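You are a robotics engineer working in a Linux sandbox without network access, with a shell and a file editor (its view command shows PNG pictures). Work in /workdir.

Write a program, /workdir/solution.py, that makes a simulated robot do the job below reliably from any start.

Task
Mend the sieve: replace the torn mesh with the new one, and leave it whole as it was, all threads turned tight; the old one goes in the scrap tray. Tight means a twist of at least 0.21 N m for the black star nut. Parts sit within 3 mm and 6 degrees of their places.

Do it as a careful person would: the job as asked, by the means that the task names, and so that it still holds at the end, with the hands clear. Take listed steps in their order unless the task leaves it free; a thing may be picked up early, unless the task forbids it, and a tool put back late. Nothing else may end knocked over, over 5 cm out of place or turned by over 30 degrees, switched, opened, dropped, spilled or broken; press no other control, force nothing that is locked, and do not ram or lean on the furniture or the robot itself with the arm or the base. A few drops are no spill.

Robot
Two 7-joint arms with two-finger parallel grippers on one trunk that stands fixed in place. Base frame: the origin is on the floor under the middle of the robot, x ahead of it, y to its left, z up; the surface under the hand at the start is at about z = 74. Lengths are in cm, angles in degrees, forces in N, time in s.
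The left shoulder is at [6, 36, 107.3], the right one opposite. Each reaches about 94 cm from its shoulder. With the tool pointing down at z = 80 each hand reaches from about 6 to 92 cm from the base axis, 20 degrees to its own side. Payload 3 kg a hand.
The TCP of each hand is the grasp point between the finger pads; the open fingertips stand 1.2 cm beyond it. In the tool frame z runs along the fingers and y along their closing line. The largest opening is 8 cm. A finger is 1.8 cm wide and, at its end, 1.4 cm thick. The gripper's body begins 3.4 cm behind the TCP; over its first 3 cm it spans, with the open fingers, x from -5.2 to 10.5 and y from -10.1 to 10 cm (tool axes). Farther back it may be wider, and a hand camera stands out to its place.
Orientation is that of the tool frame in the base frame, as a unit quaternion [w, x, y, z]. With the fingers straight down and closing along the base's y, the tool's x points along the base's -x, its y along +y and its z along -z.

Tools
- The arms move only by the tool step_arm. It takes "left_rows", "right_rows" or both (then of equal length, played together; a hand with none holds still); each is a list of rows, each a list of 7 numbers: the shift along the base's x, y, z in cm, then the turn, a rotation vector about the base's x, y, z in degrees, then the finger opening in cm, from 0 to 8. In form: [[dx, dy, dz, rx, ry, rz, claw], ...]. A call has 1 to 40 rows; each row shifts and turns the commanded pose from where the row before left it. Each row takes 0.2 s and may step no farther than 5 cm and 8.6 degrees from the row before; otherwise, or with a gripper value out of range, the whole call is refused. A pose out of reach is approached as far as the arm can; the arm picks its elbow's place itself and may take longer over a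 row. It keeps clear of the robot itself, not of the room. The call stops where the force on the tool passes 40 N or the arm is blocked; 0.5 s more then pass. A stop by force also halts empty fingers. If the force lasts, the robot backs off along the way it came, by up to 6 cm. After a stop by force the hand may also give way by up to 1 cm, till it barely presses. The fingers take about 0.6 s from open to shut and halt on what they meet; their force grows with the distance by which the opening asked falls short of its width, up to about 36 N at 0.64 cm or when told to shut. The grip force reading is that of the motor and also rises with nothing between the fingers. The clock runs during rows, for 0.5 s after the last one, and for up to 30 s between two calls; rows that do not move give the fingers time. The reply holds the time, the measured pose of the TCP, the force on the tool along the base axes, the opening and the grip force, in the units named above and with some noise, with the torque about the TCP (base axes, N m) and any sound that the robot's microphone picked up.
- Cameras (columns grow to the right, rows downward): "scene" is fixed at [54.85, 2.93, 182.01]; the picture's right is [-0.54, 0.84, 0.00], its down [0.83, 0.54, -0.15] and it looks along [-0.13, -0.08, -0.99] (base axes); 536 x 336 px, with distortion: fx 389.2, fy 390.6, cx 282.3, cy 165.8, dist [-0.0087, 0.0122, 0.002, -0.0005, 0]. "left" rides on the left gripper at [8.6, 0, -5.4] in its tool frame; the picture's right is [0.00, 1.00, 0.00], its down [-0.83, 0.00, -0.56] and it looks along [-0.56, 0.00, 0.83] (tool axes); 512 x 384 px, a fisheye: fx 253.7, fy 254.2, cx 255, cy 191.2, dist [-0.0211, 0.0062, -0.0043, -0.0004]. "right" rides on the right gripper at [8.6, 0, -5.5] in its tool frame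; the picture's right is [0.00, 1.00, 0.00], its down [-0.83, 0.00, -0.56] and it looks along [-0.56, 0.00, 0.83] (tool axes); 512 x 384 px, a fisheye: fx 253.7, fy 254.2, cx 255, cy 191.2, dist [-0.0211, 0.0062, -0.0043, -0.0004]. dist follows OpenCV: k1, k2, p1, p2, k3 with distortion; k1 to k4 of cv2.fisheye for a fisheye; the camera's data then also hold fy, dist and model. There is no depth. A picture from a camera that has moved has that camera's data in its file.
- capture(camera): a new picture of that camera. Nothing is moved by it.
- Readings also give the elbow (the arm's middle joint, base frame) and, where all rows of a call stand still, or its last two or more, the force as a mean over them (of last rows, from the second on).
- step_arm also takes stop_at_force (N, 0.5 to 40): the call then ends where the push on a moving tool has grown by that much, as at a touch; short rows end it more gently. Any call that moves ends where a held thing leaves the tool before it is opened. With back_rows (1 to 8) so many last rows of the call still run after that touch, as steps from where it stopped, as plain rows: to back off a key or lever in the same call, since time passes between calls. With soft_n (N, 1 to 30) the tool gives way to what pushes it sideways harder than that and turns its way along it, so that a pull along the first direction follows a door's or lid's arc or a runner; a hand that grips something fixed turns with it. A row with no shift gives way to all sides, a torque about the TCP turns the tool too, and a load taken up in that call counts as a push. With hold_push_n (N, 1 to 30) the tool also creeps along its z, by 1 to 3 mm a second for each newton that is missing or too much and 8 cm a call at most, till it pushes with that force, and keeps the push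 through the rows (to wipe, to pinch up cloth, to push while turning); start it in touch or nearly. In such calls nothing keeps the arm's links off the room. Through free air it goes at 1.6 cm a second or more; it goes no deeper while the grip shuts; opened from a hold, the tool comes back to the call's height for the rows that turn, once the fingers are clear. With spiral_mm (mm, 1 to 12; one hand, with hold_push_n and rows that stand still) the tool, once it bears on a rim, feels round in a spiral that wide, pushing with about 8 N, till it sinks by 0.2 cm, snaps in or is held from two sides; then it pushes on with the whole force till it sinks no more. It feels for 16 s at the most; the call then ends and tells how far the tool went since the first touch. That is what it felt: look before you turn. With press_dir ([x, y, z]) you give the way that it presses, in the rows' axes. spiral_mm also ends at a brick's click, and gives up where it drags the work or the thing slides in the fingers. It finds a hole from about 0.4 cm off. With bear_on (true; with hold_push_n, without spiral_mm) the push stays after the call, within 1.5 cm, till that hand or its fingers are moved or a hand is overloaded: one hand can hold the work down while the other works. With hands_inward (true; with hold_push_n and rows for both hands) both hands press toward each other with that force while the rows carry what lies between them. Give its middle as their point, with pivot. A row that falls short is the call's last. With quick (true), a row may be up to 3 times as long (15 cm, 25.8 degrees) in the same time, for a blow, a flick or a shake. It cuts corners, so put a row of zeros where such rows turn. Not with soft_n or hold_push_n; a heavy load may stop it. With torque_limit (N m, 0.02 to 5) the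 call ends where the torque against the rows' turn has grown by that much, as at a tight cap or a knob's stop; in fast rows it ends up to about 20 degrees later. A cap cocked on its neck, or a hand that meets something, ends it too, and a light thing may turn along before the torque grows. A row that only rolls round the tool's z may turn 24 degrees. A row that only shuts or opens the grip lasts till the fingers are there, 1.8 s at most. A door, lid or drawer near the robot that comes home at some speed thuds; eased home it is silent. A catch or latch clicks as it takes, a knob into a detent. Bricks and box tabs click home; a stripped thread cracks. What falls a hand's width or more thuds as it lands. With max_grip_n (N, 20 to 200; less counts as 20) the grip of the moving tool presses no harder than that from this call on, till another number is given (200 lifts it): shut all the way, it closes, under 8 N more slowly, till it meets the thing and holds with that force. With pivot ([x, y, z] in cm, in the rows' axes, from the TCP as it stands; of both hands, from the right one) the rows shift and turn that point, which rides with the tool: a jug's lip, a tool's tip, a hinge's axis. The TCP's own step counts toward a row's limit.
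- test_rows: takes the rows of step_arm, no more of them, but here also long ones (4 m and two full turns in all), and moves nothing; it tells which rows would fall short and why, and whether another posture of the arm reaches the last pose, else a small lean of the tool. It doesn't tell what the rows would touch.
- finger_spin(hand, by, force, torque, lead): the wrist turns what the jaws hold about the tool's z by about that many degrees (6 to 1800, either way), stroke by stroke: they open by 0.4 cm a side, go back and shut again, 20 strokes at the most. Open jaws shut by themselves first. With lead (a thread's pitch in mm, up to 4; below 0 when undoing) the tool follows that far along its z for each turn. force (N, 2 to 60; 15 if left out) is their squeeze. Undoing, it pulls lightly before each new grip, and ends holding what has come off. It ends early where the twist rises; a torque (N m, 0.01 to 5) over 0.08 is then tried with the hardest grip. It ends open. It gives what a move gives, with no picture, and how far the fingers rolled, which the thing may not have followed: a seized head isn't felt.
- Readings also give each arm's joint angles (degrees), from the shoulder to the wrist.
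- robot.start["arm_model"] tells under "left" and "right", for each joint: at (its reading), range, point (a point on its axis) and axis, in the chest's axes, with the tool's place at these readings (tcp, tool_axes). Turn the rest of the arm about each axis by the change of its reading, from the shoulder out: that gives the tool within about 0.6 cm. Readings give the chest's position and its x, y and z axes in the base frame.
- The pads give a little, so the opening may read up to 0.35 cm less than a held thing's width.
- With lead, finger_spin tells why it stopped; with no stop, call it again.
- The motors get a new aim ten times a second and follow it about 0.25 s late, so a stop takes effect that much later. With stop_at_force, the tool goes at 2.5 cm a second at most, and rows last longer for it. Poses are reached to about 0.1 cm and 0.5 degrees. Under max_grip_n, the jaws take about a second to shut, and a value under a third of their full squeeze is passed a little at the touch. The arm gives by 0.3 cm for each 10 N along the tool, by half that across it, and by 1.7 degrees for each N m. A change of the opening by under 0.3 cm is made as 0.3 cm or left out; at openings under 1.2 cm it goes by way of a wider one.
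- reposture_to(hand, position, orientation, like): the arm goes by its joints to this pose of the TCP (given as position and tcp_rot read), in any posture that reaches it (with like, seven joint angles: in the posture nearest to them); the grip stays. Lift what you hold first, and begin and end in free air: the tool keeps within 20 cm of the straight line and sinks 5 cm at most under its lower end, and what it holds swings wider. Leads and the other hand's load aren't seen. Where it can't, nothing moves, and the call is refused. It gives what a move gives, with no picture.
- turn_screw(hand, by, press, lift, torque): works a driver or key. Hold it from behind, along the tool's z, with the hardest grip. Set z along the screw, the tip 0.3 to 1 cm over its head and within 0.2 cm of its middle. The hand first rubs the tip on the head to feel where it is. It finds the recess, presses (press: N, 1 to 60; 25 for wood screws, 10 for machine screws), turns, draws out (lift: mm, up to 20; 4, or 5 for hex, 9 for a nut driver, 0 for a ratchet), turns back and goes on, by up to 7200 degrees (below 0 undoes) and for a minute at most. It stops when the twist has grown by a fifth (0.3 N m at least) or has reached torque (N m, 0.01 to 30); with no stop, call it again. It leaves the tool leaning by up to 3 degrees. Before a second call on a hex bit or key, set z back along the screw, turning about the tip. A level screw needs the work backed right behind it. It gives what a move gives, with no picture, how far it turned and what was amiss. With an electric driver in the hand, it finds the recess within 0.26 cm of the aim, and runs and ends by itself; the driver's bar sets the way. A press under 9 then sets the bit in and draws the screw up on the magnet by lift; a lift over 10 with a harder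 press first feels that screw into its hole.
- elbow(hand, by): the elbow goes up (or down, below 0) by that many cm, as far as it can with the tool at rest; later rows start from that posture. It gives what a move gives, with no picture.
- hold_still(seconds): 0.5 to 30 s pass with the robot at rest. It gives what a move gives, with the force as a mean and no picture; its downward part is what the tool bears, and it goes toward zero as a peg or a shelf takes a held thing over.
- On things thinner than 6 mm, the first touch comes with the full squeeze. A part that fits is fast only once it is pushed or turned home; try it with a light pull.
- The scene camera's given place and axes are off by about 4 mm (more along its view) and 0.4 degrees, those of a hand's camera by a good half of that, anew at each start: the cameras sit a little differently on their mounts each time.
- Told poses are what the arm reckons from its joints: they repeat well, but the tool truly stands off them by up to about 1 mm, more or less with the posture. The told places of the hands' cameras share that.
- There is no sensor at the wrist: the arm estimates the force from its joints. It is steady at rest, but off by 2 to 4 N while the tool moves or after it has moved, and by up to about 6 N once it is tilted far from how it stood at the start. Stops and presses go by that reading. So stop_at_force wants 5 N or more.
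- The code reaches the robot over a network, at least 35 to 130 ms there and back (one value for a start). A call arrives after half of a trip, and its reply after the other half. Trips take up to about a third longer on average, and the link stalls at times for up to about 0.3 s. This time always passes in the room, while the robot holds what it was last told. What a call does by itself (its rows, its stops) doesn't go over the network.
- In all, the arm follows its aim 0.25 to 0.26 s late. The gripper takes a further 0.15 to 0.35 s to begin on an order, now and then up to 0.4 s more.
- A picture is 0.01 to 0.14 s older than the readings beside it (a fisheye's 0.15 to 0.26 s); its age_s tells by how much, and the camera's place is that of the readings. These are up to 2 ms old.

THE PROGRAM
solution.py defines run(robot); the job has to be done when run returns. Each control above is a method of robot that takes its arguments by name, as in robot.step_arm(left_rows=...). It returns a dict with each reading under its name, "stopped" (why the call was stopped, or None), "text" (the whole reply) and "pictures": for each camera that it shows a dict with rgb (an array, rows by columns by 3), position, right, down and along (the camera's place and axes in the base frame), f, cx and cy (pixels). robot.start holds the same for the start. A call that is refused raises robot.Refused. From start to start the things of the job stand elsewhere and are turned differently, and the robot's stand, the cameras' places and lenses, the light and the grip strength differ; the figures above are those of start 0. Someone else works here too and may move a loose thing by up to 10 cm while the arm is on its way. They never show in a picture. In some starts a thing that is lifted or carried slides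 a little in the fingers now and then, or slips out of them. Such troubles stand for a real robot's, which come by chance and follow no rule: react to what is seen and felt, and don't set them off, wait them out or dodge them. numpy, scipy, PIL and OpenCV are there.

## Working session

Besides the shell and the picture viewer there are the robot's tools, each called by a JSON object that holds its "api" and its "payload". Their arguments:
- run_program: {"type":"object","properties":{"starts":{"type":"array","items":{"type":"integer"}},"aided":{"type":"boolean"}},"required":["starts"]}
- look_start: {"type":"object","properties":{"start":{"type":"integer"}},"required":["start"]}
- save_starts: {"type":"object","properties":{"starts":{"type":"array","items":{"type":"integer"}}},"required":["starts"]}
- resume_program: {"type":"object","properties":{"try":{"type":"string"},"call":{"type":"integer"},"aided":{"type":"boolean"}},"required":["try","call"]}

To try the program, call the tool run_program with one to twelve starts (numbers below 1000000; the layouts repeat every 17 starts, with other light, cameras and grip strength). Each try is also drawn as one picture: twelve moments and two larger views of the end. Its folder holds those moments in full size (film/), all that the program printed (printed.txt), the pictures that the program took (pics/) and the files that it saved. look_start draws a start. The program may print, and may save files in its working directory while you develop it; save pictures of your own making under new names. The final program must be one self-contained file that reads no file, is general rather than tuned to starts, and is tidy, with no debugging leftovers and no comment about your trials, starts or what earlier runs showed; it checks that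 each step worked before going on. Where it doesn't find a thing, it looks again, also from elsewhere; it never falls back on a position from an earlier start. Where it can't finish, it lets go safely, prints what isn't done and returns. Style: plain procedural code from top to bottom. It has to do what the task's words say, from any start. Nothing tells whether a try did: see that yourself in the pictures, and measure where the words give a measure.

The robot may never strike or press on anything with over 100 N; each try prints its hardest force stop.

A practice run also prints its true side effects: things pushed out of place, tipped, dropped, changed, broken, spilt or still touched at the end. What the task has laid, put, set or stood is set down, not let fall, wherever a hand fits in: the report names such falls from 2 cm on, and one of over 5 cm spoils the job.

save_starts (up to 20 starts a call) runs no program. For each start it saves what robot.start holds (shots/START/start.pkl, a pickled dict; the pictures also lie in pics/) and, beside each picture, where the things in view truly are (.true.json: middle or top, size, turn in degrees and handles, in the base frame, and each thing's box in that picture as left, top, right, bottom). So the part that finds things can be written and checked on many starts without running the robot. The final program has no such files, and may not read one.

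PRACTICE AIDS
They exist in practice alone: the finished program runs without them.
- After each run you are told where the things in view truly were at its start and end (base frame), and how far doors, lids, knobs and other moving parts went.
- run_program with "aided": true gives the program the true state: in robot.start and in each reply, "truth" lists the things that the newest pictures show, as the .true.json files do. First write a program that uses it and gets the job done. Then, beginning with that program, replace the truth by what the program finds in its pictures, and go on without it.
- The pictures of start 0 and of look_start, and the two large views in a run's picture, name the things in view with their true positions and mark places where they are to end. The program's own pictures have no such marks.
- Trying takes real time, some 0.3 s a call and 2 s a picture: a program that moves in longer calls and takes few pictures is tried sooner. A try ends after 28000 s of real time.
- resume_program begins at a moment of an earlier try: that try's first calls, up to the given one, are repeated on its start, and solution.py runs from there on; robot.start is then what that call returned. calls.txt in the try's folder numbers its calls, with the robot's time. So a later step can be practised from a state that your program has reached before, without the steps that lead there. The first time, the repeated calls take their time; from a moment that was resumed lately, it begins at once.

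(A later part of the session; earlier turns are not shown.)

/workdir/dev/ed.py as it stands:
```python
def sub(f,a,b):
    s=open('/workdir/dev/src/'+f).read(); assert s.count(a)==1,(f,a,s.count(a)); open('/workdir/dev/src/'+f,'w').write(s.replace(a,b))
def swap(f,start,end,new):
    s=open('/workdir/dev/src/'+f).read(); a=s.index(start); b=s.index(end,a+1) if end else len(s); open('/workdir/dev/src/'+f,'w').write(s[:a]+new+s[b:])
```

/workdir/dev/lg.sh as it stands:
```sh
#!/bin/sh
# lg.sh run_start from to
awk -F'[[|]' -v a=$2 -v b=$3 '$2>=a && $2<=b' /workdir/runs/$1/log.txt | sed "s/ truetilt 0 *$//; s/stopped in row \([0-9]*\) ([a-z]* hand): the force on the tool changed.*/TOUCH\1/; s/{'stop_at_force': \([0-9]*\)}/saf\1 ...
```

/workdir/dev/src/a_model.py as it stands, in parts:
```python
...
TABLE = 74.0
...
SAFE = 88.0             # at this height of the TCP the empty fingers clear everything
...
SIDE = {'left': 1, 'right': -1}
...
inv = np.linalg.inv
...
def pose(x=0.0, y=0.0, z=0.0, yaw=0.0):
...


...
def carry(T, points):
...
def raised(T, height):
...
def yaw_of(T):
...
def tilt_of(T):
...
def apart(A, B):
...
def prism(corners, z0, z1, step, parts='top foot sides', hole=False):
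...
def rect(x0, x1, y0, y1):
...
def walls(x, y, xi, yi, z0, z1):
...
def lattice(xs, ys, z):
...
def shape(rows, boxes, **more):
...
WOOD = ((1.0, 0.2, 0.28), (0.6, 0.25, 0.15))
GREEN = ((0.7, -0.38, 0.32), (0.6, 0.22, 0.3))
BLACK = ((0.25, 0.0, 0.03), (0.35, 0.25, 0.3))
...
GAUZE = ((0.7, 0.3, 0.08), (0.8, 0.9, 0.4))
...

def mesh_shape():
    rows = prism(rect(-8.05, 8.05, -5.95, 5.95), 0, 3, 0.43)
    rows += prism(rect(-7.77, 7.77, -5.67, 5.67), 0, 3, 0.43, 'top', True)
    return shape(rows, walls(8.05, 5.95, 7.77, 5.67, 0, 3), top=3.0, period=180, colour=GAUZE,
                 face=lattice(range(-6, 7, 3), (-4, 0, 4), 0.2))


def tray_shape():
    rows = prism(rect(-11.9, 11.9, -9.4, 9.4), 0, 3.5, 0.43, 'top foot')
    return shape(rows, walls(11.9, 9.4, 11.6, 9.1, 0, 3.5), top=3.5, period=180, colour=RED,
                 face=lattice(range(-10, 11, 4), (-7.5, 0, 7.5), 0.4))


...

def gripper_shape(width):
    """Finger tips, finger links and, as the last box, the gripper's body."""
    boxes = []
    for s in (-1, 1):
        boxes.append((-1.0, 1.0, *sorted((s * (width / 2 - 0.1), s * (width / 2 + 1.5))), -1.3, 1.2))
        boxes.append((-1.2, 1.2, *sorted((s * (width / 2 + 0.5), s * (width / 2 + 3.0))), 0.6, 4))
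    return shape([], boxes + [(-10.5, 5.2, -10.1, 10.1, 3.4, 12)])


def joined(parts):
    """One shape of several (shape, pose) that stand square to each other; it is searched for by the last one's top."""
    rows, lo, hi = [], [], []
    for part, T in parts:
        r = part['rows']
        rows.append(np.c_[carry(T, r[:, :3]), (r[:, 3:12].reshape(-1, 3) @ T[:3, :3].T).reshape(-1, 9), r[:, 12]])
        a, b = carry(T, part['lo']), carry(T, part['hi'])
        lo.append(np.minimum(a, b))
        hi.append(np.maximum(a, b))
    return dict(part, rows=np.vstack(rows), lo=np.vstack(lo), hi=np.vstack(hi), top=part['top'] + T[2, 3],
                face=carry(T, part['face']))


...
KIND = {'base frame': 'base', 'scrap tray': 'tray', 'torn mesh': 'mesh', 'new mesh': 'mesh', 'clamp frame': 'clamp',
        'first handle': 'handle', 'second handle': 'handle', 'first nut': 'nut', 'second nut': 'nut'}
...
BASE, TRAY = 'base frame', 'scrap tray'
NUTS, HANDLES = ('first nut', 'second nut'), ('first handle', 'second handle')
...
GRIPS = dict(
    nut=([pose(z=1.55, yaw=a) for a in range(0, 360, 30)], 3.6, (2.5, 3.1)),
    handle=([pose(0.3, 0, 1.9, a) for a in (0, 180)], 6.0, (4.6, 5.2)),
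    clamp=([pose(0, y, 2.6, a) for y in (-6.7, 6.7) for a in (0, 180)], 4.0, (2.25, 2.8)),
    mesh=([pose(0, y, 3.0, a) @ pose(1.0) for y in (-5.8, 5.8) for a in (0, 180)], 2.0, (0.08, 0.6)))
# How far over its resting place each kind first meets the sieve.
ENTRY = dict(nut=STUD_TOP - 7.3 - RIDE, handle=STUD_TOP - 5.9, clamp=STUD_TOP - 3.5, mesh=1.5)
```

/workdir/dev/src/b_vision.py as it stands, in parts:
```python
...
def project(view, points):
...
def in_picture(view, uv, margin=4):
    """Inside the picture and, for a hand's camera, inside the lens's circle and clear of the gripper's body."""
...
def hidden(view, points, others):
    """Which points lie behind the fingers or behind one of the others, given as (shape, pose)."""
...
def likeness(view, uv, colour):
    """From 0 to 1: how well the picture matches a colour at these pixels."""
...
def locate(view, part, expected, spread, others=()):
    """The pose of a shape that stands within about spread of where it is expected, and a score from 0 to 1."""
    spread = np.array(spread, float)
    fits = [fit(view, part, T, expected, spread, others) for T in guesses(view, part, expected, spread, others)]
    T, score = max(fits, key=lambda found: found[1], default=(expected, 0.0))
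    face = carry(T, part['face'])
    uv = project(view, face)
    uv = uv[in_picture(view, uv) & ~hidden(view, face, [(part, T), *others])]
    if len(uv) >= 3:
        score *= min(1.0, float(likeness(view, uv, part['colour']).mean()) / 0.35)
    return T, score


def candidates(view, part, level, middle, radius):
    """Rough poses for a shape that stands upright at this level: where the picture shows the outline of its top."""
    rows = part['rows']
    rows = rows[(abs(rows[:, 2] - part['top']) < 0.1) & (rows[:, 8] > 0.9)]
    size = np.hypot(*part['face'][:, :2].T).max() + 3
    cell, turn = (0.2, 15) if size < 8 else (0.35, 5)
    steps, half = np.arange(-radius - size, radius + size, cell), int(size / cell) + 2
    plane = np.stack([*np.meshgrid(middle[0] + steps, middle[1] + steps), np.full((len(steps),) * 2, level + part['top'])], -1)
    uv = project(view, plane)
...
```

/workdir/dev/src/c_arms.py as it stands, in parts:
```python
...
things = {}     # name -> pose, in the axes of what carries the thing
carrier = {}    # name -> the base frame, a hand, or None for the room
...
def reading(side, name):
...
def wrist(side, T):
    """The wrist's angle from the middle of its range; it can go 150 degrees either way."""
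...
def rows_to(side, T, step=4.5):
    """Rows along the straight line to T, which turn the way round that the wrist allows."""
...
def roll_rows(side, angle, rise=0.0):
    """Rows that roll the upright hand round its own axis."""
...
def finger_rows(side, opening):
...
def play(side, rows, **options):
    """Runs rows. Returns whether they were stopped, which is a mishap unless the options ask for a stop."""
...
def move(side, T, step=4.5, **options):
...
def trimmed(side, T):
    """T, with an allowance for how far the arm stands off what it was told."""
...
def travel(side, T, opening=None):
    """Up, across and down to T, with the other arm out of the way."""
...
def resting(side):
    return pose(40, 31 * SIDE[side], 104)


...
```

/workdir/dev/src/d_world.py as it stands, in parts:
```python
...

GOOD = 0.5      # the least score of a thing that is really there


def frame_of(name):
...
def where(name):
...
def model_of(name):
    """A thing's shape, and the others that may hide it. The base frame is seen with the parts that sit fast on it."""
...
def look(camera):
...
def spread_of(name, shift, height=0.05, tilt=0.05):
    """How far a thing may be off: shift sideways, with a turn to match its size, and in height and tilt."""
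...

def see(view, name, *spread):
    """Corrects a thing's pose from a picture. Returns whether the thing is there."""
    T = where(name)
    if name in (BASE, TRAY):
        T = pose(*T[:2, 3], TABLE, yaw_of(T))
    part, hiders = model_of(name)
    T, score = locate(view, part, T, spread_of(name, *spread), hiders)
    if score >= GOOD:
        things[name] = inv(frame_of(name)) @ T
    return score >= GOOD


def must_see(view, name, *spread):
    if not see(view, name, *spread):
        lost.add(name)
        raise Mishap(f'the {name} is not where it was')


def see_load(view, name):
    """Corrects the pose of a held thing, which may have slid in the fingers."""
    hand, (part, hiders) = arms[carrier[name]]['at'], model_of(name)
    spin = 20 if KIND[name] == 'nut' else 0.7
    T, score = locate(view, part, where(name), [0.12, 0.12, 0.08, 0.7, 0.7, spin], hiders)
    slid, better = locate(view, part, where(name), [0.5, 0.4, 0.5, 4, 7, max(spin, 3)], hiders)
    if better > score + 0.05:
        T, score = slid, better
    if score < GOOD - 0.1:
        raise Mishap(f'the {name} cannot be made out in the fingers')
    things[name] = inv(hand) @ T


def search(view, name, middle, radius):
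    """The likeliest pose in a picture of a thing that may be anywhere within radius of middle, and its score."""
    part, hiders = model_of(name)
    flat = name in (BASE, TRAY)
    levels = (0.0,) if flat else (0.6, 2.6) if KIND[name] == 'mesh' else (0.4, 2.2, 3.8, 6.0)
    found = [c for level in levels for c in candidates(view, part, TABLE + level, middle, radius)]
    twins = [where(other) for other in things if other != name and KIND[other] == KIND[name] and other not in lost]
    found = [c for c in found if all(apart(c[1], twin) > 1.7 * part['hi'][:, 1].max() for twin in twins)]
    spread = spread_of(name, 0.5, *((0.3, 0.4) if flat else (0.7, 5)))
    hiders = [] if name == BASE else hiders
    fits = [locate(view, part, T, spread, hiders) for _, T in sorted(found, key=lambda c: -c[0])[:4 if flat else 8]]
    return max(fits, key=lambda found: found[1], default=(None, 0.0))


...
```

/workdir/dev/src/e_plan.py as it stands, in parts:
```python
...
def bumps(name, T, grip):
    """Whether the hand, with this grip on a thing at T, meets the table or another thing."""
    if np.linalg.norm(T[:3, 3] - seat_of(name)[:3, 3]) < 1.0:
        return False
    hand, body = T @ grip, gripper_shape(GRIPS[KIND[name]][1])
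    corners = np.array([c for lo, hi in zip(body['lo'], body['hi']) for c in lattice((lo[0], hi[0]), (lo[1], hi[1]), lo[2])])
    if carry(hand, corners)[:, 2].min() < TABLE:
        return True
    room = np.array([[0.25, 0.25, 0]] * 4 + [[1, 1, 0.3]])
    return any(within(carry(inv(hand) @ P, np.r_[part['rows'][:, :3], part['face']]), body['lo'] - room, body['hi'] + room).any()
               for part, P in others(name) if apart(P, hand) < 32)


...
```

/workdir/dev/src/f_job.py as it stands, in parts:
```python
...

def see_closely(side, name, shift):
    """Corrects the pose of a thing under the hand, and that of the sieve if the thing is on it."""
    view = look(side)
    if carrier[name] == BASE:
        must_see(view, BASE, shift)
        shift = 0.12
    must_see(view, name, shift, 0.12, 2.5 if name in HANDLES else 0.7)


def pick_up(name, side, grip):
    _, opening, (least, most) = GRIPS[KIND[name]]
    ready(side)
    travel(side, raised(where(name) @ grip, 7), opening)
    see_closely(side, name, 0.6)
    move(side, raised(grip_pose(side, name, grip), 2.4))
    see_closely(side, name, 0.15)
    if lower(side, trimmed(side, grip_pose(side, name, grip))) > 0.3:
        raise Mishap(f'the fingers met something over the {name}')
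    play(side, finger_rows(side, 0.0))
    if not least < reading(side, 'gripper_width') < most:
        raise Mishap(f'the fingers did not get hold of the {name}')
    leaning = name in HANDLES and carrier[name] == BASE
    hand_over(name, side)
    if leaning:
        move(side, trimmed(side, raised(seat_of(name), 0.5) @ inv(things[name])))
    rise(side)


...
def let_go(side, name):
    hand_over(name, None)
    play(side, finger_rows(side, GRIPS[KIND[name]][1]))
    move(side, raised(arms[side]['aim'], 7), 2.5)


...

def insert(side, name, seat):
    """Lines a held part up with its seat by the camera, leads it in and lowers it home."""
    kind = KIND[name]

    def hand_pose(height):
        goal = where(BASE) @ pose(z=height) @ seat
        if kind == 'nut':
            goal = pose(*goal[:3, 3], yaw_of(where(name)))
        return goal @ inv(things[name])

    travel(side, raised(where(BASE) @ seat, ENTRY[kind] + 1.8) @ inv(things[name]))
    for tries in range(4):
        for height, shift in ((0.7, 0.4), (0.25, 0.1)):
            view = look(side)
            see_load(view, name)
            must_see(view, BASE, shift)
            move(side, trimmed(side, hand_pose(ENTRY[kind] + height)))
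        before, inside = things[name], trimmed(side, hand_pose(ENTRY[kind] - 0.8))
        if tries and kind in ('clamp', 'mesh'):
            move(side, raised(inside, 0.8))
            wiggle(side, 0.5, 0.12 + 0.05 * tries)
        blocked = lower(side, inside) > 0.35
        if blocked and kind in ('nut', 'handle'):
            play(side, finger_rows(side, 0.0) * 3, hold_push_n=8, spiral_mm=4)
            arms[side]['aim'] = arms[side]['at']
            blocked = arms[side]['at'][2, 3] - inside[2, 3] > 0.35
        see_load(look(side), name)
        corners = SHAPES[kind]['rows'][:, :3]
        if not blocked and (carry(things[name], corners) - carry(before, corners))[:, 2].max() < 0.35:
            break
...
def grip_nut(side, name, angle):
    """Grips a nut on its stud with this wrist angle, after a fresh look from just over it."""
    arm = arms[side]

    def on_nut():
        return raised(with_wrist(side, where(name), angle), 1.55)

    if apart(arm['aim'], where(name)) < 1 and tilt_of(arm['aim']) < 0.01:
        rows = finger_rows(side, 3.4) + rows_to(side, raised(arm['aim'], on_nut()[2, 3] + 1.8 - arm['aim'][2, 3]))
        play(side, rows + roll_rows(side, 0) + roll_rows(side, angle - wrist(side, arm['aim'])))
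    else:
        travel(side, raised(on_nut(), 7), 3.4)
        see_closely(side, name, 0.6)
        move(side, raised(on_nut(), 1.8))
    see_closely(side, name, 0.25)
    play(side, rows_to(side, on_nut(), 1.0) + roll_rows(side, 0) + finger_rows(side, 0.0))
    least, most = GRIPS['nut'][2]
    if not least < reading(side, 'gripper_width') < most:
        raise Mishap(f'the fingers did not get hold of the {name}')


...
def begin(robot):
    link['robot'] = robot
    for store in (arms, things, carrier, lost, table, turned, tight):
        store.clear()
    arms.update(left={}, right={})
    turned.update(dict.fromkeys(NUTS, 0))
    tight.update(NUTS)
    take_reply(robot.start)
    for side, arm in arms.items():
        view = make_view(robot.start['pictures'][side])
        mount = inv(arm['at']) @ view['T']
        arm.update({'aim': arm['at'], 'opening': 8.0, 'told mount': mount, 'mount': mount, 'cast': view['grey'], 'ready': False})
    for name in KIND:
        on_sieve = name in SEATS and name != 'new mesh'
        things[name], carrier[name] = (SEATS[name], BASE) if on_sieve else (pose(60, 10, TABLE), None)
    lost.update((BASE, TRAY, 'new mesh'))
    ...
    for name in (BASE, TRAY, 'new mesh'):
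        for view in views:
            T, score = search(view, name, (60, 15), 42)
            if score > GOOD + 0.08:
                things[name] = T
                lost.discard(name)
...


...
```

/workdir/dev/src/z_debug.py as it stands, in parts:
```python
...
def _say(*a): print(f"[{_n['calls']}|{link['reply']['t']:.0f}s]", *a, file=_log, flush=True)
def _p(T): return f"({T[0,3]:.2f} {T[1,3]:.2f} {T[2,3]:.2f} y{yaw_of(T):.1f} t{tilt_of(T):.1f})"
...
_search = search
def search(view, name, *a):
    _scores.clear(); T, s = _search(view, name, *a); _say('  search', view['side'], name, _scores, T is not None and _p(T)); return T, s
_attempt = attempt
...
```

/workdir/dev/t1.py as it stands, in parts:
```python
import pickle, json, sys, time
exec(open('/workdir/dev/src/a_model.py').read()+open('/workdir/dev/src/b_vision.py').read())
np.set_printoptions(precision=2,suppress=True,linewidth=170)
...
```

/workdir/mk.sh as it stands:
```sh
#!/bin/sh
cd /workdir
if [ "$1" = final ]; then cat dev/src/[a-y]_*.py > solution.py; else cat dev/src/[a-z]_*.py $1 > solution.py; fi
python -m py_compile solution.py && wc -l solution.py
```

View /workdir/view/a.png

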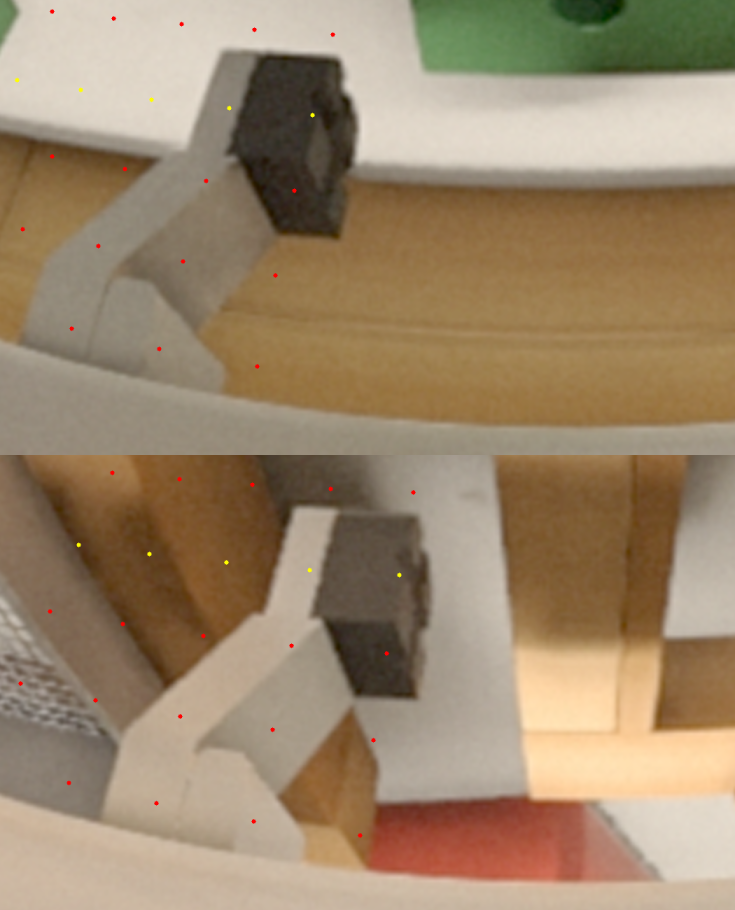

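```bash
cd /workdir && python - <<'E'
exec(open('dev/ed.py').read())
swap('a_model.py','def mesh_shape','def tray_shape','''def mesh_shape():
    rows = prism(rect(-8.05, 8.05, -5.95, 5.95), 0, 3, 0.43)
    rows += prism(rect(-7.77, 7.77, -5.67, 5.67), 0.1, 3, 0.43, 'top foot', True)
    boxes = walls(8.05, 5.95, 7.77, 5.67, 0, 3) + [(-8, 8, -5.9, 5.9, -0.1, 0)]
    return shape(rows, boxes, top=3.0, period=180, colour=GAUZE, face=lattice(range(-6, 7, 3), (-4, 0, 4), 0.2))


''')
swap('a_model.py','def gripper_shape','def joined','''def gripper_shape(width):
    """The fingers, which widen toward the top, and as the last box the gripper's body."""
    boxes = [(-1.1, 1.1, *sorted((s * (width / 2 + inner), s * (width / 2 + outer))), low, high) for s in (-1, 1)
             for inner, outer, low, high in ((-0.1, 1.5, -1.3, 1.2), (0.3, 2.1, 1.0, 2.0), (0.6, 2.8, 1.5, 4.0))]
    return shape([], boxes + [(-10.5, 5.2, -10.1, 10.1, 3.4, 12)])


''')
sub('e_plan.py',"[[0.25, 0.25, 0]] * 4","[[0.2, 0.2, 0]] * 6")
sub('a_model.py',"range(0, 360, 30)], 3.6, (2.5, 3.1))","range(0, 360, 30)], 4.0, (2.5, 3.1))")
sub('a_model.py',"for a in (0, 180)], 4.0, (2.25, 2.8))","for a in (0, 180)], 3.7, (2.25, 2.8))")
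sub('a_model.py',"for a in (0, 180)], 2.0, (0.08, 0.6))","for a in (0, 180)], 1.8, (0.08, 0.6))")
sub('a_model.py',"GREEN = ((0.7, -0.38, 0.32), (0.6, 0.22, 0.3))","GREEN = ((0.7, -0.42, 0.36), (0.7, 0.28, 0.35))")
sub('c_arms.py',"pose(40, 31 * SIDE[side], 104)","pose(31, 32 * SIDE[side], 120)")
swap('b_vision.py',"    T, score = max(fits, key=lambda found: found[1], default=(expected, 0.0))","def candidates",'''    return max(fits, key=lambda found: found[1], default=(expected, 0.0))


def colour_share(view, part, T, others):
    """From 0 to 1: whether the top of a shape at T has its colour."""
    face = carry(T, part['face'])
    uv = project(view, face)
    uv = uv[in_picture(view, uv) & ~hidden(view, face, [(part, T), *others])]
    return min(1.0, float(likeness(view, uv, part['colour']).mean()) / 0.3) if len(uv) >= 3 else 0.5


''')
swap('d_world.py','def see(view','def must_see','''def see(view, name, *spread):
    """Corrects a thing's pose from a picture. Returns whether the thing is there, and does not fit better nearby."""
    T = where(name)
    if name in (BASE, TRAY):
        T = pose(*T[:2, 3], TABLE, yaw_of(T))
    part, hiders = model_of(name)
    T, score = locate(view, part, T, spread_of(name, *spread), hiders)
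    if GOOD <= score < SURE and carrier[name] is None:
        rival, better = search(view, name, T[:2, 3], 12)
        if better > score + 0.12 and apart(rival, T) > 0.5:
            return False
    if score >= GOOD:
        things[name] = inv(frame_of(name)) @ T
    return score >= GOOD


''')
sub('d_world.py',"GOOD = 0.5      # the least score of a thing that is really there\n","GOOD = 0.48     # the least score of a thing that is really there\nSURE = 0.64     # under this score, a match may be only a part of the thing\n")
sub('d_world.py',"def search(view, name, middle, radius):","def search(view, name, middle, radius, tilt=5.0):")
sub('d_world.py',"else (0.7, 5)))","else (0.7, tilt)))")
sub('d_world.py',"""    return max(fits, key=lambda found: found[1], default=(None, 0.0))""","""    fits = [(T, score * colour_share(view, part, T, hiders)) for T, score in fits]
    return max(fits, key=lambda found: found[1], default=(None, 0.0))""")
sub('d_world.py',"if score < GOOD - 0.1:","if score < GOOD - 0.05:")
sub('f_job.py',"search(view, name, (60, 15), 42)","search(view, name, (60, 15), 42, 0.5)")
sub('f_job.py',"if score > GOOD + 0.08:","if score > GOOD + 0.1:")
swap('f_job.py','def see_closely','def pick_up','''def see_closely(side, name, shift):
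    """Corrects the pose of a thing under the hand, and that of the sieve if the thing is on it."""
    view = look(side)
    if carrier[name] == BASE:
        must_see(view, BASE, shift)
        must_see(view, name, 0.12, 0.12, 2.5 if name in HANDLES else 0.7)
    else:
        must_see(view, name, shift, shift * 0.7, shift * 3)


''')
sub('f_job.py',"play(side, finger_rows(side, GRIPS[KIND[name]][1]))","play(side, finger_rows(side, max(1.8, reading(side, 'gripper_width') + 0.7)))")
sub('f_job.py',"""    travel(side, raised(where(BASE) @ seat, ENTRY[kind] + 1.8) @ inv(things[name]))
    for tries in range(4):
        for height, shift in ((0.7, 0.4), (0.25, 0.1)):
            view = look(side)
            see_load(view, name)
            must_see(view, BASE, shift)
""","""    for tries in range(4):
        if kind == 'mesh':
            look_past_mesh(side, hand_pose(0), name)
        if kind == 'mesh' or not tries:
            travel(side, raised(where(BASE) @ seat, ENTRY[kind] + 1.8) @ inv(things[name]))
        for height, shift in ((0.7, 0.4), (0.25, 0.1)):
            view = look(side)
            see_load(view, name)
            if kind != 'mesh':
                must_see(view, BASE, shift)
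""")
sub('f_job.py','''def insert(side''','''def look_past_mesh(side, home, name):
    """A held mesh hides all on its side of the hand, so the base frame is looked at from over its middle."""
    travel(side, pose(*where(BASE)[:2, 3], SAFE + 1, yaw_of(home)) @ pose(-3, math.copysign(2, things[name][1, 3])))
    view = look(side)
    see_load(view, name)
    must_see(view, BASE, 0.4)
    see(view, BASE, 0.1)


def insert(side''')
sub('f_job.py',"""        play(side, rows + roll_rows(side, 0) + roll_rows(side, angle - wrist(side, arm['aim'])))
    else:
        travel(side, raised(on_nut(), 7), 3.4)""","""        rows += roll_rows(side, 0) + roll_rows(side, 0)
        arm['opening'] = GRIPS['nut'][1]
        play(side, rows + roll_rows(side, angle - wrist(side, arm['aim'])))
    else:
        travel(side, raised(on_nut(), 7), GRIPS['nut'][1])""")
sub('f_job.py',"rows_to(side, on_nut(), 1.0)","rows_to(side, trimmed(side, on_nut()), 1.0)")
sub('f_job.py',"and tilt_of(arm['aim']) < 0.01:","and tilt_of(arm['aim']) < 1.5:")
E
grep -n "def grip_nut" -A24 dev/src/f_job.py
```

```text
231:def grip_nut(side, name, angle):
232-    """Grips a nut on its stud with this wrist angle, after a fresh look from just over it."""
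233-    arm = arms[side]
234-
235-    def on_nut():
236-        return raised(with_wrist(side, where(name), angle), 1.55)
237-
238-    if apart(arm['aim'], where(name)) < 1 and tilt_of(arm['aim']) < 1.5:
239-        rows = finger_rows(side, 3.4) + rows_to(side, raised(arm['aim'], on_nut()[2, 3] + 1.8 - arm['aim'][2, 3]))
240-        rows += roll_rows(side, 0) + roll_rows(side, 0)
241-        arm['opening'] = GRIPS['nut'][1]
242-        play(side, rows + roll_rows(side, angle - wrist(side, arm['aim'])))
243-    else:
244-        travel(side, raised(on_nut(), 7), GRIPS['nut'][1])
245-        see_closely(side, name, 0.6)
246-        move(side, raised(on_nut(), 1.8))
247-    see_closely(side, name, 0.25)
248-    play(side, rows_to(side, trimmed(side, on_nut()), 1.0) + roll_rows(side, 0) + finger_rows(side, 0.0))
249-    least, most = GRIPS['nut'][2]
250-    if not least < reading(side, 'gripper_width') < most:
251-        raise Mishap(f'the fingers did not get hold of the {name}')
252-
253-
254-def turn_nut(side, name, angle, press=0.0):
255-    """Turns the gripped nut, counter-clockwise for an angle over 0, and follows it along its thread."""
```

```bash
cd /workdir && python - <<'E'
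exec(open('dev/ed.py').read())
swap('f_job.py',"    if apart(arm['aim'], where(name)) < 1 and tilt_of","    least, most = GRIPS['nut'][2]","""    if apart(arm['aim'], where(name)) < 1:
        rows = finger_rows(side, 3.5)
        rows += rows_to(side, pose(*arm['aim'][:2, 3], on_nut()[2, 3] + 1.8, yaw_of(arm['aim'])))
        rows += roll_rows(side, 0) * 2 + finger_rows(side, GRIPS['nut'][1])
        play(side, rows + roll_rows(side, angle - wrist(side, arm['aim'])))
    else:
        travel(side, raised(on_nut(), 7), GRIPS['nut'][1])
        see_closely(side, name, 0.6)
        move(side, raised(on_nut(), 1.8))
    see_closely(side, name, 0.25)
    rows = rows_to(side, pose(*(arm['aim'] - arm['at'])[:3, 3]) @ on_nut(), 1.0)
    play(side, rows + roll_rows(side, 0) + finger_rows(side, 0.0))
""")
sub('z_debug.py',"def search(view, name, *a):\n    _scores.clear(); T, s = _search(view, name, *a); _say('  search', view['side'], name, _scores, T is not None and _p(T)); return T, s",
"def search(view, name, *a):\n    keep = _scores[:]; _scores.clear(); T, s = _search(view, name, *a); _say('  search', view['side'], name, _scores, round(s, 2), T is not None and _p(T)); _scores[:] = keep; return T, s")
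E
./mk.sh; python dev/t3.py 1 2 8 12 15
```

```text
1401 solution.py
1 set() left left 4.4 0.9
2 set() left left 4.6 1.2
8 set() left left 4.9 1.1
12 set() left left 4.3 1.8
15 set() left left 4.6 1.3
```

{"api": "run_program", "payload": {"starts": [2,3,4,6,9,10,11,16], "aided": true}}

```text
start 2: the program ran to its end; ended at 854 s after 575 calls; force stops 0; side effects: none; picture: runs/017_start2/film.png
truly, at the start (base frame, cm): sieve base frame middle [62.9, 16.9, 78.6], turned -93.0 degrees; new mesh middle [63.8, 43.0, 76.4], turned -10.0 degrees; sieve clamp frame middle [62.9, 16.9, 78.9], turned -93.0 degrees; green sieve handle middle [63.6, 28.5, 81.3], turned 87.0 degrees; green sieve handle middle [62.3, 5.2, 81.3], turned -93.0 degrees; black star nut middle [63.5, 26.9, 82.1], turned -93.0 degrees; black star nut middle [62.3, 6.8, 82.1], turned -93.0 degrees; torn mesh middle [62.9, 16.9, 77.5], turned -93.0 degrees; scrap tray top [63.1, -18.0, 74.4], turned -121.0 degrees; scrap tray middle [63.1, -18.0, 75.7], turned -121.0 degrees; mesh board middle [62.3, 52.8, 75.1], turned -104.0 degrees
truly, at the end (base frame, cm): sieve base frame middle [63.5, 17.0, 78.6], turned -107.0 degrees; new mesh middle [63.6, 16.9, 77.5], turned -107.0 degrees; sieve clamp frame middle [63.5, 17.0, 78.9], turned -107.0 degrees; green sieve handle middle [66.9, 28.2, 81.3], turned 73.0 degrees; green sieve handle middle [60.2, 5.7, 81.3], turned -107.0 degrees; black star nut middle [66.4, 26.6, 82.1], turned 31.0 degrees; black star nut middle [60.6, 7.3, 82.1], turned -153.0 degrees; torn mesh middle [62.6, -18.7, 75.9], turned -121.0 degrees; scrap tray top [63.1, -18.0, 74.4], turned -121.0 degrees
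[573] The sieve is mended.

start 3: the program ran to its end; ended at 716 s after 439 calls; force stops 0; side effects: none; picture: runs/017_start3/film.png
truly, at the start (base frame, cm): sieve base frame middle [62.5, 15.4, 78.6], turned -63.0 degrees; new mesh middle [59.7, 51.1, 76.4], turned -148.0 degrees; sieve clamp frame middle [62.5, 15.4, 78.9], turned -63.0 degrees; green sieve handle middle [57.1, 25.8, 81.3], turned 117.0 degrees; green sieve handle middle [67.9, 5.0, 81.3], turned -63.0 degrees; black star nut middle [57.8, 24.4, 82.1], turned -63.0 degrees; black star nut middle [67.1, 6.5, 82.1], turned -63.0 degrees; torn mesh middle [62.5, 15.4, 77.5], turned -63.0 degrees; scrap tray top [59.7, -17.8, 74.4], turned -70.0 degrees; scrap tray middle [59.7, -17.8, 75.7], turned -70.0 degrees; mesh board middle [63.9, 52.9, 75.1], turned -82.0 degrees
truly, at the end (base frame, cm): sieve base frame middle [60.1, 15.1, 78.6], turned -69.0 degrees; new mesh middle [60.1, 15.1, 77.5], turned -69.0 degrees; sieve clamp frame middle [60.2, 15.2, 78.9], turned -69.0 degrees; green sieve handle middle [56.0, 26.1, 81.3], turned 110.0 degrees; green sieve handle middle [64.4, 4.1, 81.3], turned -68.0 degrees; black star nut middle [56.5, 24.5, 82.1], turned 149.0 degrees; black star nut middle [53.0, -2.2, 74.8], turned -74.0 degrees; torn mesh middle [59.7, -18.0, 75.9], turned -70.0 degrees; scrap tray top [59.7, -17.8, 74.4], turned -70.0 degrees
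[173] Trying again: the torn mesh slipped out of the fingers
[200] Trying again: the new mesh is not where it was
[212] Trying again: the new mesh slipped out of the fingers
[437] Stopped, as there is no room for the second nut. Not done: put the second nut on; tighten the second nut

start 4: the program ran to its end; ended at 822 s after 555 calls; force stops 0; side effects: none; picture: runs/017_start4/film.png
truly, at the start (base frame, cm): sieve base frame middle [54.4, 5.7, 78.6], turned -90.0 degrees; new mesh middle [50.0, 33.4, 76.4], turned -132.0 degrees; sieve clamp frame middle [54.4, 5.7, 78.9], turned -90.0 degrees; green sieve handle middle [54.4, 17.4, 81.3], turned 90.0 degrees; green sieve handle middle [54.3, -6.0, 81.3], turned -90.0 degrees; black star nut middle [54.4, 15.8, 82.1], turned -90.0 degrees; black star nut middle [54.3, -4.4, 82.1], turned -90.0 degrees; torn mesh middle [54.4, 5.7, 77.5], turned -90.0 degrees; scrap tray top [48.0, -21.5, 74.4], turned -85.0 degrees; mesh board middle [55.2, 40.3, 75.1], turned -86.0 degrees; scrap tray middle [48.0, -21.5, 75.7], turned -85.0 degrees
truly, at the end (base frame, cm): sieve base frame middle [53.7, 6.5, 78.6], turned -103.0 degrees; new mesh middle [53.7, 6.4, 77.5], turned -103.0 degrees; sieve clamp frame middle [53.7, 6.5, 78.9], turned -103.0 degrees; green sieve handle middle [56.3, 17.9, 81.3], turned 76.0 degrees; green sieve handle middle [51.1, -4.9, 81.3], turned -103.0 degrees; black star nut middle [56.0, 16.3, 82.1], turned 127.0 degrees; black star nut middle [51.5, -3.4, 82.1], turned -56.0 degrees; torn mesh middle [48.0, -22.3, 75.9], turned -85.0 degrees; scrap tray top [48.0, -21.5, 74.4], turned -85.0 degrees
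[553] The sieve is mended.

start 6: the program ran to its end; ended at 523 s after 290 calls; force stops 0; side effects: none; picture: runs/017_start6/film.png
truly, at the start (base frame, cm): sieve base frame middle [56.4, 16.5, 78.6], turned -61.0 degrees; new mesh middle [54.3, 53.3, 76.4], turned -97.0 degrees; sieve clamp frame middle [56.4, 16.5, 78.9], turned -61.0 degrees; green sieve handle middle [50.9, 26.7, 81.3], turned 119.0 degrees; green sieve handle middle [62.0, 6.2, 81.3], turned -61.0 degrees; black star nut middle [51.6, 25.3, 82.1], turned -61.0 degrees; black star nut middle [61.3, 7.6, 82.1], turned -61.0 degrees; torn mesh middle [56.4, 16.5, 77.5], turned -61.0 degrees; scrap tray top [51.8, -12.0, 74.4], turned -89.0 degrees; scrap tray middle [51.8, -12.0, 75.7], turned -89.0 degrees; mesh board middle [55.4, 51.9, 75.1], turned -93.0 degrees
truly, at the end (base frame, cm): sieve base frame middle [55.4, 16.3, 78.6], turned -62.0 degrees; new mesh middle [55.4, 16.5, 77.5], turned -62.0 degrees; sieve clamp frame middle [55.3, 16.4, 78.9], turned -62.0 degrees; green sieve handle middle [49.8, 26.8, 81.3], turned 118.0 degrees; green sieve handle middle [61.0, 6.0, 81.3], turned -61.0 degrees; black star nut middle [42.9, 34.0, 74.8], turned 151.0 degrees; black star nut middle [68.1, -1.1, 74.8], turned 15.0 degrees; torn mesh middle [51.7, -12.0, 75.9], turned -90.0 degrees; scrap tray top [51.8, -12.0, 74.4], turned -89.0 degrees; scrap tray middle [51.8, -12.0, 75.7], turned -89.0 degrees
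[211] Trying again: the clamp frame slipped out of the fingers
[281] Trying again: stopped in row 9 (right hand): the arm was blocked (forearm on something outside); the commanded pose is now the measured one
[282] Trying again: stopped in row 2 (right hand): the arm was blocked (forearm on something outside); the commanded pose is now the measured one
[283] Trying again: stopped in row 2 (right hand): the arm was blocked (forearm on something outside); the commanded pose is now the measured one
[284] Trying again: stopped in row 2 (right hand): the arm was blocked (forearm on something outside); the commanded pose is now the measured one
[285] Trying again: stopped in row 2 (right hand): the arm was blocked (forearm on something outside); the commanded pose is now the measured one
[286] Trying again: stopped in row 2 (right hand): the arm was blocked (forearm on something outside); the commanded pose is now the measured one
[287] Trying again: stopped in row 2 (right hand): the arm was blocked (forearm on something outside); the commanded pose is now the measured one
[287] Stopped, as a step failed again and again. Not done: put the first nut on; tighten the first nut; put the second nut on; tighten the second nut
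[289] While leaving: stopped in row 2 (right hand): the arm was blocked (forearm on something outside); the commanded pose is now the measured one
[290] While leaving: stopped in row 2 (right hand): the arm was blocked (forearm on something outside); the commanded pose is now the measured one

start 9: the program ran to its end; ended at 710 s after 424 calls; force stops 0; side effects: none; picture: runs/017_start9/film.png
truly, at the start (base frame, cm): sieve base frame middle [62.6, 11.6, 78.6], turned -73.0 degrees; new mesh middle [59.7, 47.4, 76.4], turned -62.0 degrees; sieve clamp frame middle [62.6, 11.6, 78.9], turned -73.0 degrees; green sieve handle middle [59.1, 22.8, 81.3], turned 107.0 degrees; green sieve handle middle [66.1, 0.4, 81.3], turned -73.0 degrees; black star nut middle [59.6, 21.2, 82.1], turned -73.0 degrees; black star nut middle [65.6, 1.9, 82.1], turned -73.0 degrees; torn mesh middle [62.6, 11.6, 77.5], turned -73.0 degrees; scrap tray top [53.8, -20.6, 74.4], turned -99.0 degrees; scrap tray middle [53.8, -20.6, 75.7], turned -99.0 degrees; mesh board middle [60.2, 44.8, 75.1], turned -93.0 degrees
truly, at the end (base frame, cm): sieve base frame middle [61.3, 11.6, 78.6], turned -80.0 degrees; new mesh middle [61.2, 11.7, 77.5], turned -80.0 degrees; sieve clamp frame middle [61.3, 11.7, 78.9], turned -80.0 degrees; green sieve handle middle [59.3, 23.2, 81.3], turned 99.0 degrees; green sieve handle middle [63.3, 0.0, 81.3], turned -79.0 degrees; black star nut middle [59.5, 21.6, 82.1], turned 178.0 degrees; black star nut middle [49.9, -3.1, 74.8], turned -87.0 degrees; torn mesh middle [53.7, -20.6, 75.9], turned -99.0 degrees; scrap tray top [53.8, -20.6, 74.4], turned -99.0 degrees
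[205] Trying again: the new mesh slipped out of the fingers
[421] Stopped, as there is no room for the second nut. Not done: put the second nut on; tighten the second nut

start 10: the program ran to its end; ended at 250 s after 123 calls; force stops 0; side effects: sieve nut1 is still touched; picture: runs/017_start10/film.png
truly, at the start (base frame, cm): sieve base frame middle [47.6, 14.4, 78.6], turned -85.0 degrees; new mesh middle [54.4, 41.6, 76.4], turned 115.0 degrees; sieve clamp frame middle [47.6, 14.4, 78.9], turned -85.0 degrees; green sieve handle middle [46.6, 26.1, 81.3], turned 95.0 degrees; green sieve handle middle [48.6, 2.8, 81.3], turned -85.0 degrees; black star nut middle [46.8, 24.5, 82.1], turned -85.0 degrees; black star nut middle [48.4, 4.4, 82.1], turned -85.0 degrees; torn mesh middle [47.6, 14.4, 77.5], turned -85.0 degrees; scrap tray top [48.3, -15.6, 74.4], turned -113.0 degrees; scrap tray middle [48.3, -15.6, 75.7], turned -113.0 degrees; mesh board middle [52.4, 50.5, 75.1], turned -83.0 degrees
truly, at the end (base frame, cm): sieve base frame middle [46.2, 12.6, 78.6], turned -85.0 degrees; new mesh middle [54.4, 41.6, 76.4], turned 115.0 degrees; sieve clamp frame middle [46.2, 12.6, 78.9], turned -85.0 degrees; green sieve handle middle [45.3, 24.4, 81.4], turned 94.0 degrees; green sieve handle middle [47.2, 0.9, 81.3], turned -85.0 degrees; black star nut middle [34.9, 30.1, 74.8], turned 130.0 degrees; black star nut middle [35.1, -4.7, 84.8], turned -111.0 degrees; torn mesh middle [46.2, 12.6, 77.5], turned -85.0 degrees; scrap tray top [48.3, -15.6, 74.4], turned -113.0 degrees; scrap tray middle [48.3, -15.6, 75.7], turned -113.0 degrees
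[113] Trying again: the left hand fell short
[114] Trying again: the left hand fell short
[115] Trying again: the left hand fell short
[116] Trying again: the left hand fell short
[117] Trying again: the left hand fell short
[118] Trying again: the left hand fell short
[119] Trying again: the left hand fell short
[119] Stopped, as a step failed again and again. Not done: put the second nut aside; take the first handle off; take the second handle off; take the clamp frame off; put the torn mesh in the scrap tray; put the new mesh on; put the clamp frame on; put the first handle on; put the second handle on; put the first nut on; tighten the first nut; put the second nut on; tighten the second nut
[120] While leaving: the left hand fell short
[121] While leaving: the left hand fell short

start 11: the program ran to its end; ended at 370 s after 180 calls; force stops 0; side effects: none; picture: runs/017_start11/film.png
truly, at the start (base frame, cm): sieve base frame middle [56.1, 18.3, 78.6], turned -69.0 degrees; new mesh middle [52.1, 58.6, 76.4], turned -161.0 degrees; sieve clamp frame middle [56.1, 18.3, 78.9], turned -69.0 degrees; green sieve handle middle [51.8, 29.2, 81.3], turned 111.0 degrees; green sieve handle middle [60.4, 7.4, 81.3], turned -69.0 degrees; black star nut middle [52.4, 27.7, 82.1], turned -69.0 degrees; black star nut middle [59.8, 8.9, 82.1], turned -69.0 degrees; torn mesh middle [56.1, 18.3, 77.5], turned -69.0 degrees; scrap tray top [52.3, -16.5, 74.4], turned -89.0 degrees; scrap tray middle [52.3, -16.5, 75.7], turned -89.0 degrees; mesh board middle [51.8, 52.7, 75.1], turned -84.0 degrees
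truly, at the end (base frame, cm): sieve base frame middle [55.1, 17.9, 78.6], turned -68.0 degrees; new mesh middle [52.1, 58.6, 76.4], turned -161.0 degrees; sieve clamp frame middle [55.0, 17.9, 78.9], turned -68.0 degrees; green sieve handle middle [37.5, 18.4, 75.4], turned -158.0 degrees; green sieve handle middle [67.6, -0.5, 75.4], turned -68.0 degrees; black star nut middle [41.9, 33.0, 74.8], turned -40.0 degrees; black star nut middle [43.8, 1.9, 74.8], turned -86.0 degrees; torn mesh middle [55.0, 17.8, 77.5], turned -68.0 degrees; scrap tray top [52.3, -16.5, 74.4], turned -89.0 degrees
[172] Trying again: the clamp frame slipped out of the fingers
[178] Stopped, as there is no room for the clamp frame. Not done: take the clamp frame off; put the torn mesh in the scrap tray; put the new mesh on; put the clamp frame on; put the first handle on; put the second handle on; put the first nut on; tighten the first nut; put the second nut on; tighten the second nut

start 16: the program ran to its end; ended at 461 s after 265 calls; force stops 0; side effects: none; picture: runs/017_start16/film.png
truly, at the start (base frame, cm): sieve base frame middle [50.4, 4.8, 78.6], turned -114.0 degrees; new mesh middle [53.2, 44.9, 76.4], turned -55.0 degrees; sieve clamp frame middle [50.4, 4.8, 78.9], turned -114.0 degrees; green sieve handle middle [55.2, 15.5, 81.3], turned 66.0 degrees; green sieve handle middle [45.6, -5.9, 81.3], turned -114.0 degrees; black star nut middle [54.5, 14.0, 82.1], turned -114.0 degrees; black star nut middle [46.3, -4.4, 82.1], turned -114.0 degrees; torn mesh middle [50.4, 4.8, 77.5], turned -114.0 degrees; scrap tray top [57.6, -27.1, 74.4], turned -111.0 degrees; scrap tray middle [57.6, -27.1, 75.7], turned -111.0 degrees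; mesh board middle [56.9, 43.4, 75.1], turned -95.0 degrees
truly, at the end (base frame, cm): sieve base frame middle [49.8, 3.6, 78.6], turned -112.0 degrees; new mesh middle [49.9, 3.7, 77.5], turned -112.0 degrees; sieve clamp frame middle [49.8, 3.6, 78.9], turned -112.0 degrees; green sieve handle middle [54.2, 14.6, 81.3], turned 68.0 degrees; green sieve handle middle [41.5, -26.4, 75.4], turned -112.0 degrees; black star nut middle [62.1, 21.1, 74.8], turned 48.0 degrees; black star nut middle [40.1, -18.1, 74.8], turned -126.0 degrees; torn mesh middle [57.4, -27.7, 75.9], turned -111.0 degrees; scrap tray top [57.6, -27.1, 74.4], turned -111.0 degrees
[263] Stopped, as there is no room for the second handle. Not done: put the second handle on; put the first nut on; tighten the first nut; put the second nut on; tighten the second nut
```

```bash
cd /workdir; python dev/sum.py 017 q; grep -n "STEP" runs/017_start2/log.txt | cut -d: -f2 | tr '\n' ' '; echo; dev/lg.sh 017_start2 196 226 140 | grep -v "^.*see base.*xx"
```

```text
017_start10 see base frame 0.72@9 e0.31@110; see nut 0.48@27; load nut 0.85@63
017_start11 see base frame 0.63@115 e0.34@64; see nut 0.50@28; load nut 0.61@119; see handle 0.88@129; load handle 0.77@135; see clamp frame 0.88@178 e1.94@178
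017_start16 see base frame 0.64@117 e0.25@262; see nut 0.59@27; load nut 0.75@121; see handle 0.84@131; load handle 0.85@137; see clamp frame 0.89@239; load clamp frame 0.90@235; see torn mesh 0.80@186; see scrap tray 0.95@191 e0.54@191; load torn mesh 0.78@193; see new mesh 0.79@202; load new mesh 0.74@211
017_start2 see base frame 0.65@155 e0.49@147; see nut 0.56@24; load nut 0.67@440; see handle 0.86@153; load handle 0.88@288; see clamp frame 0.89@170; load clamp frame 0.92@247; see torn mesh 0.73@185; see scrap tray 0.93@192 e0.84@192; load torn mesh 0.83@194; see new mesh 0.76@202; load new mesh 0.71@209 e0.28@225
017_start3 see base frame 0.62@300 e0.31@131; see nut 0.60@108; load nut 0.66@103 e0.20@52; see handle 0.86@137; load handle 0.83@288; see clamp frame 0.89@154; load clamp frame 0.89@250; see torn mesh 0.66@183 e0.22@168; see scrap tray 0.99@188 e0.27@188; load torn mesh 0.79@190; see new mesh 0.09@200 e9.34@200; load new mesh 0.65@227
017_start4 see base frame 0.65@487 e0.55@128; see nut 0.54@28; load nut 0.65@423; see handle 0.83@143; load handle 0.77@246; see clamp frame 0.89@163; load clamp frame 0.92@224; see torn mesh 0.78@178; see scrap tray 0.97@185 e0.70@185; load torn mesh 0.80@187; see new mesh 0.65@197; load new mesh 0.70@209
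017_start6 see base frame 0.60@280 e0.39@235; see nut 0.69@75; load nut 0.73@52; see handle 0.74@121; load handle 0.76@127; see clamp frame 0.88@219; load clamp frame 0.89@226; see torn mesh 0.74@169 e0.28@167; see scrap tray 0.99@174; load torn mesh 0.66@176 e0.31@176; see new mesh 0.76@187; load new mesh 0.74@192 e0.21@196
017_start9 see base frame 0.59@292 e0.30@146; see nut 0.50@28; load nut 0.64@307 e0.24@118; see handle 0.84@292; load handle 0.79@282; see clamp frame 0.90@167; load clamp frame 0.91@242; see torn mesh 0.71@183; see scrap tray 0.98@190; load torn mesh 0.81@192; see new mesh 0.72@215; load new mesh 0.69@222
[0|0s] STEP look_round [8|20s] STEP unscrew first nut [58|128s] STEP take_off first nut [65|138s] STEP unscrew second nut [120|256s] STEP take_off second nut [127|264s] STEP take_off first handle [143|286s] STEP take_off second handle [166|324s] STEP take_off clamp frame [182|346s] STEP scrap torn mesh [199|366s] STEP put_on new mesh [234|412s] STEP put_on clamp frame [254|435s] STEP put_on first handle [273|460s] STEP put_on second handle [292|486s] STEP put_on first nut [312|512s] STEP tighten first nut [424|659s] STEP put_on second nut [444|684s] STEP tighten second nut [569|841s] STEP inspect 
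[196|364s] step l n3 [57.07 -16.66 77.4] aim (57.02 -16.56 77.31 y-120.6 t0.7) F[-0.5 1.2 0.8] w0.22 j3 -10.5 saf7 
[197|365s] step l n1 [57.09 -16.62 77.31] aim (57.02 -16.56 77.31 y-120.6 t0.7) F[-0.2 -0.6 -2.2] w1.83 j3 -10.2 
[198|366s] step l n3 [57.0 -16.61 84.26] aim (57.02 -16.56 84.31 y-120.6 t0.7) F[-0.6 0.8 0.9] w1.83 j3 -12.2 
[199|366s] see torn mesh [0.89] (62.61 -18.75 74.42 y59.3 t0.3) err [ 0.01 -0.05 0.02] y0.3
[199|366s] STEP put_on new mesh
[200|368s] step l n2 [57.01 -16.64 87.99] aim (57.02 -16.56 88.00 y-120.6 t0.7) F[-1.9 0.3 0.3] w1.83 j3 -12.3 
[201|372s] step l n17 [65.89 48.1 84.65] aim (65.92 48.14 84.66 y-9.9 t0.1) F[-1.6 0.7 0.1] w1.83 j3 -39.4 
[202|372s] see new mesh [0.76] (63.80 42.96 74.88 y169.9 t0.2) err [ 0. -0.04 -0.02] y-0.1
[203|373s] step l n1 [65.75 48.38 80.32] aim (65.80 48.50 80.26 y-10.1 t0.0) F[0.8 -0.1 -0.5] w1.83 j3 -35.3 
[204|373s] see new mesh [0.77] (63.84 43.00 74.91 y170.0 t0.2) err [0.04 0. 0.01] y0.0
[205|375s] step l n5 [65.83 48.54 77.82] aim (65.92 48.66 77.83 y-10.2 t0.5) F[-0.9 0.7 0.6] w1.83 j3 -34.4 saf7 
[206|376s] step l n1 [65.84 48.56 77.83] aim (65.92 48.64 77.83 y-10.2 t0.5) F[-1.4 -0.6 -1.1] w0.25 j3 -34.4 
[207|378s] step l n7 [65.86 48.55 87.36] aim (65.92 48.64 87.43 y-10.2 t0.5) F[0.3 1.3 -1.7] w0.25 j3 -41.3 
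[208|382s] step l n13 [61.24 19.55 88.95] aim (61.34 19.55 89.00 y-93.5 t0.0) F[-1.8 -0.1 -1.1] w0.25 j3 -24.6 
[209|382s] load new mesh [0.71 0.71] (-1.04 -5.72 -2.94 y179.8 t0.6) err [0. 0.01 0.03] y0.2
[209|382s] see base [0.94] (63.19 16.47 73.97 y86.5 t0.0) err [-0.01 -0.03 -0.03] y-0.5
[209|382s] see base [0.94] (63.19 16.47 73.97 y86.5 t0.0) err [-0.01 -0.03 -0.03] y-0.5
[210|384s] step l n6 [68.8 15.07 82.09] aim (68.85 15.08 82.18 y-93.3 t0.6) F[-0.8 0.4 -1.2] w0.25 j3 -20.1 
[211|384s] load new mesh [0.75 0.71] (-1.26 -5.71 -2.95 y179.8 t0.7) err [0.04 0.15 0.03] y-0.2
[212|386s] step l n1 [68.83 14.84 81.04] aim (68.89 14.86 81.11 y-93.5 t0.9) F[-0.3 1.6 -0.7] w0.25 j3 -19.7 
[213|386s] load new mesh [0.74 0.75] (-1.27 -5.71 -2.94 y179.8 t0.7) err [0.06 0.23 0.11] y0.3
[214|387s] step l n1 [68.84 14.85 80.58] aim (68.93 14.93 80.63 y-93.3 t0.7) F[-2.0 0.5 -2.0] w0.25 j3 -20.5 
[215|388s] step l n3 [68.93 14.93 80.35] aim (68.93 14.93 79.60 y-93.3 t0.9) F[-0.2 1.1 -1.9] w0.25 j3 -20.1 saf7 TOUCH3
[216|389s] step l n2 [68.88 14.9 80.28] aim (68.93 14.93 79.60 y-93.3 t0.9) F[-1.3 1.9 -0.1] w0.25 j3 -20.2 saf7 TOUCH2
[217|389s] load new mesh [0.7 0.77] (-0.97 -5.75 -3.04 y179.6 t2.1) err [-0.01 0. 0.03] y-0.7 truetilt 1
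[218|391s] step l n2 [68.81 14.92 82.32] aim (68.88 14.90 82.30 y-93.4 t0.7) F[-0.8 0.9 -1.9] w0.25 j3 -20.8 
[219|392s] step l n4 [68.8 14.9 87.87] aim (68.88 14.90 87.77 y-93.4 t0.7) F[-1.7 -0.2 -1.5] w0.25 j3 -22.1 
[220|394s] step l n5 [61.29 19.57 89.05] aim (61.35 19.57 89.00 y-93.1 t0.0) F[0.4 -0.3 -2.0] w0.25 j3 -26.0 
[221|394s] load new mesh [0.73 0.73] (-0.98 -5.74 -3.04 y179.7 t2.3) err [ 0.07 -0.05 -0.03] y-0.1 truetilt 2
[221|394s] see base [0.93] (63.17 16.44 73.98 y86.6 t0.0) err [-0.03 -0.06 -0.02] y-0.4
[221|394s] see base [0.93] (63.17 16.44 73.98 y86.6 t0.0) err [-0.03 -0.06 -0.02] y-0.4
[222|397s] step l n6 [68.78 15.0 82.4] aim (68.84 15.03 82.30 y-93.1 t2.3) F[0.6 0.1 -1.4] w0.25 j3 -21.9 
[223|397s] load new mesh [0.73 0.74] (-0.97 -5.74 -3.05 y179.7 t2.2) err [-0.01 -0.02 -0.05] y-0.0
[224|398s] step l n1 [68.89 15.04 81.23] aim (68.91 15.05 81.14 y-93.6 t2.1) F[0.6 0.6 -2.1] w0.25 j3 -21.2 
[225|398s] load new mesh [0.72 0.73] (-0.75 -5.74 -3.04 y179.7 t1.9) err [ 0. -0.28 0.03] y-0.6 truetilt 1
[226|399s] step l n1 [68.82 15.29 80.72] aim (68.88 15.29 80.63 y-93.4 t1.6) F[-1.0 0.3 -1.1] w0.25 j3 -20.6 
```

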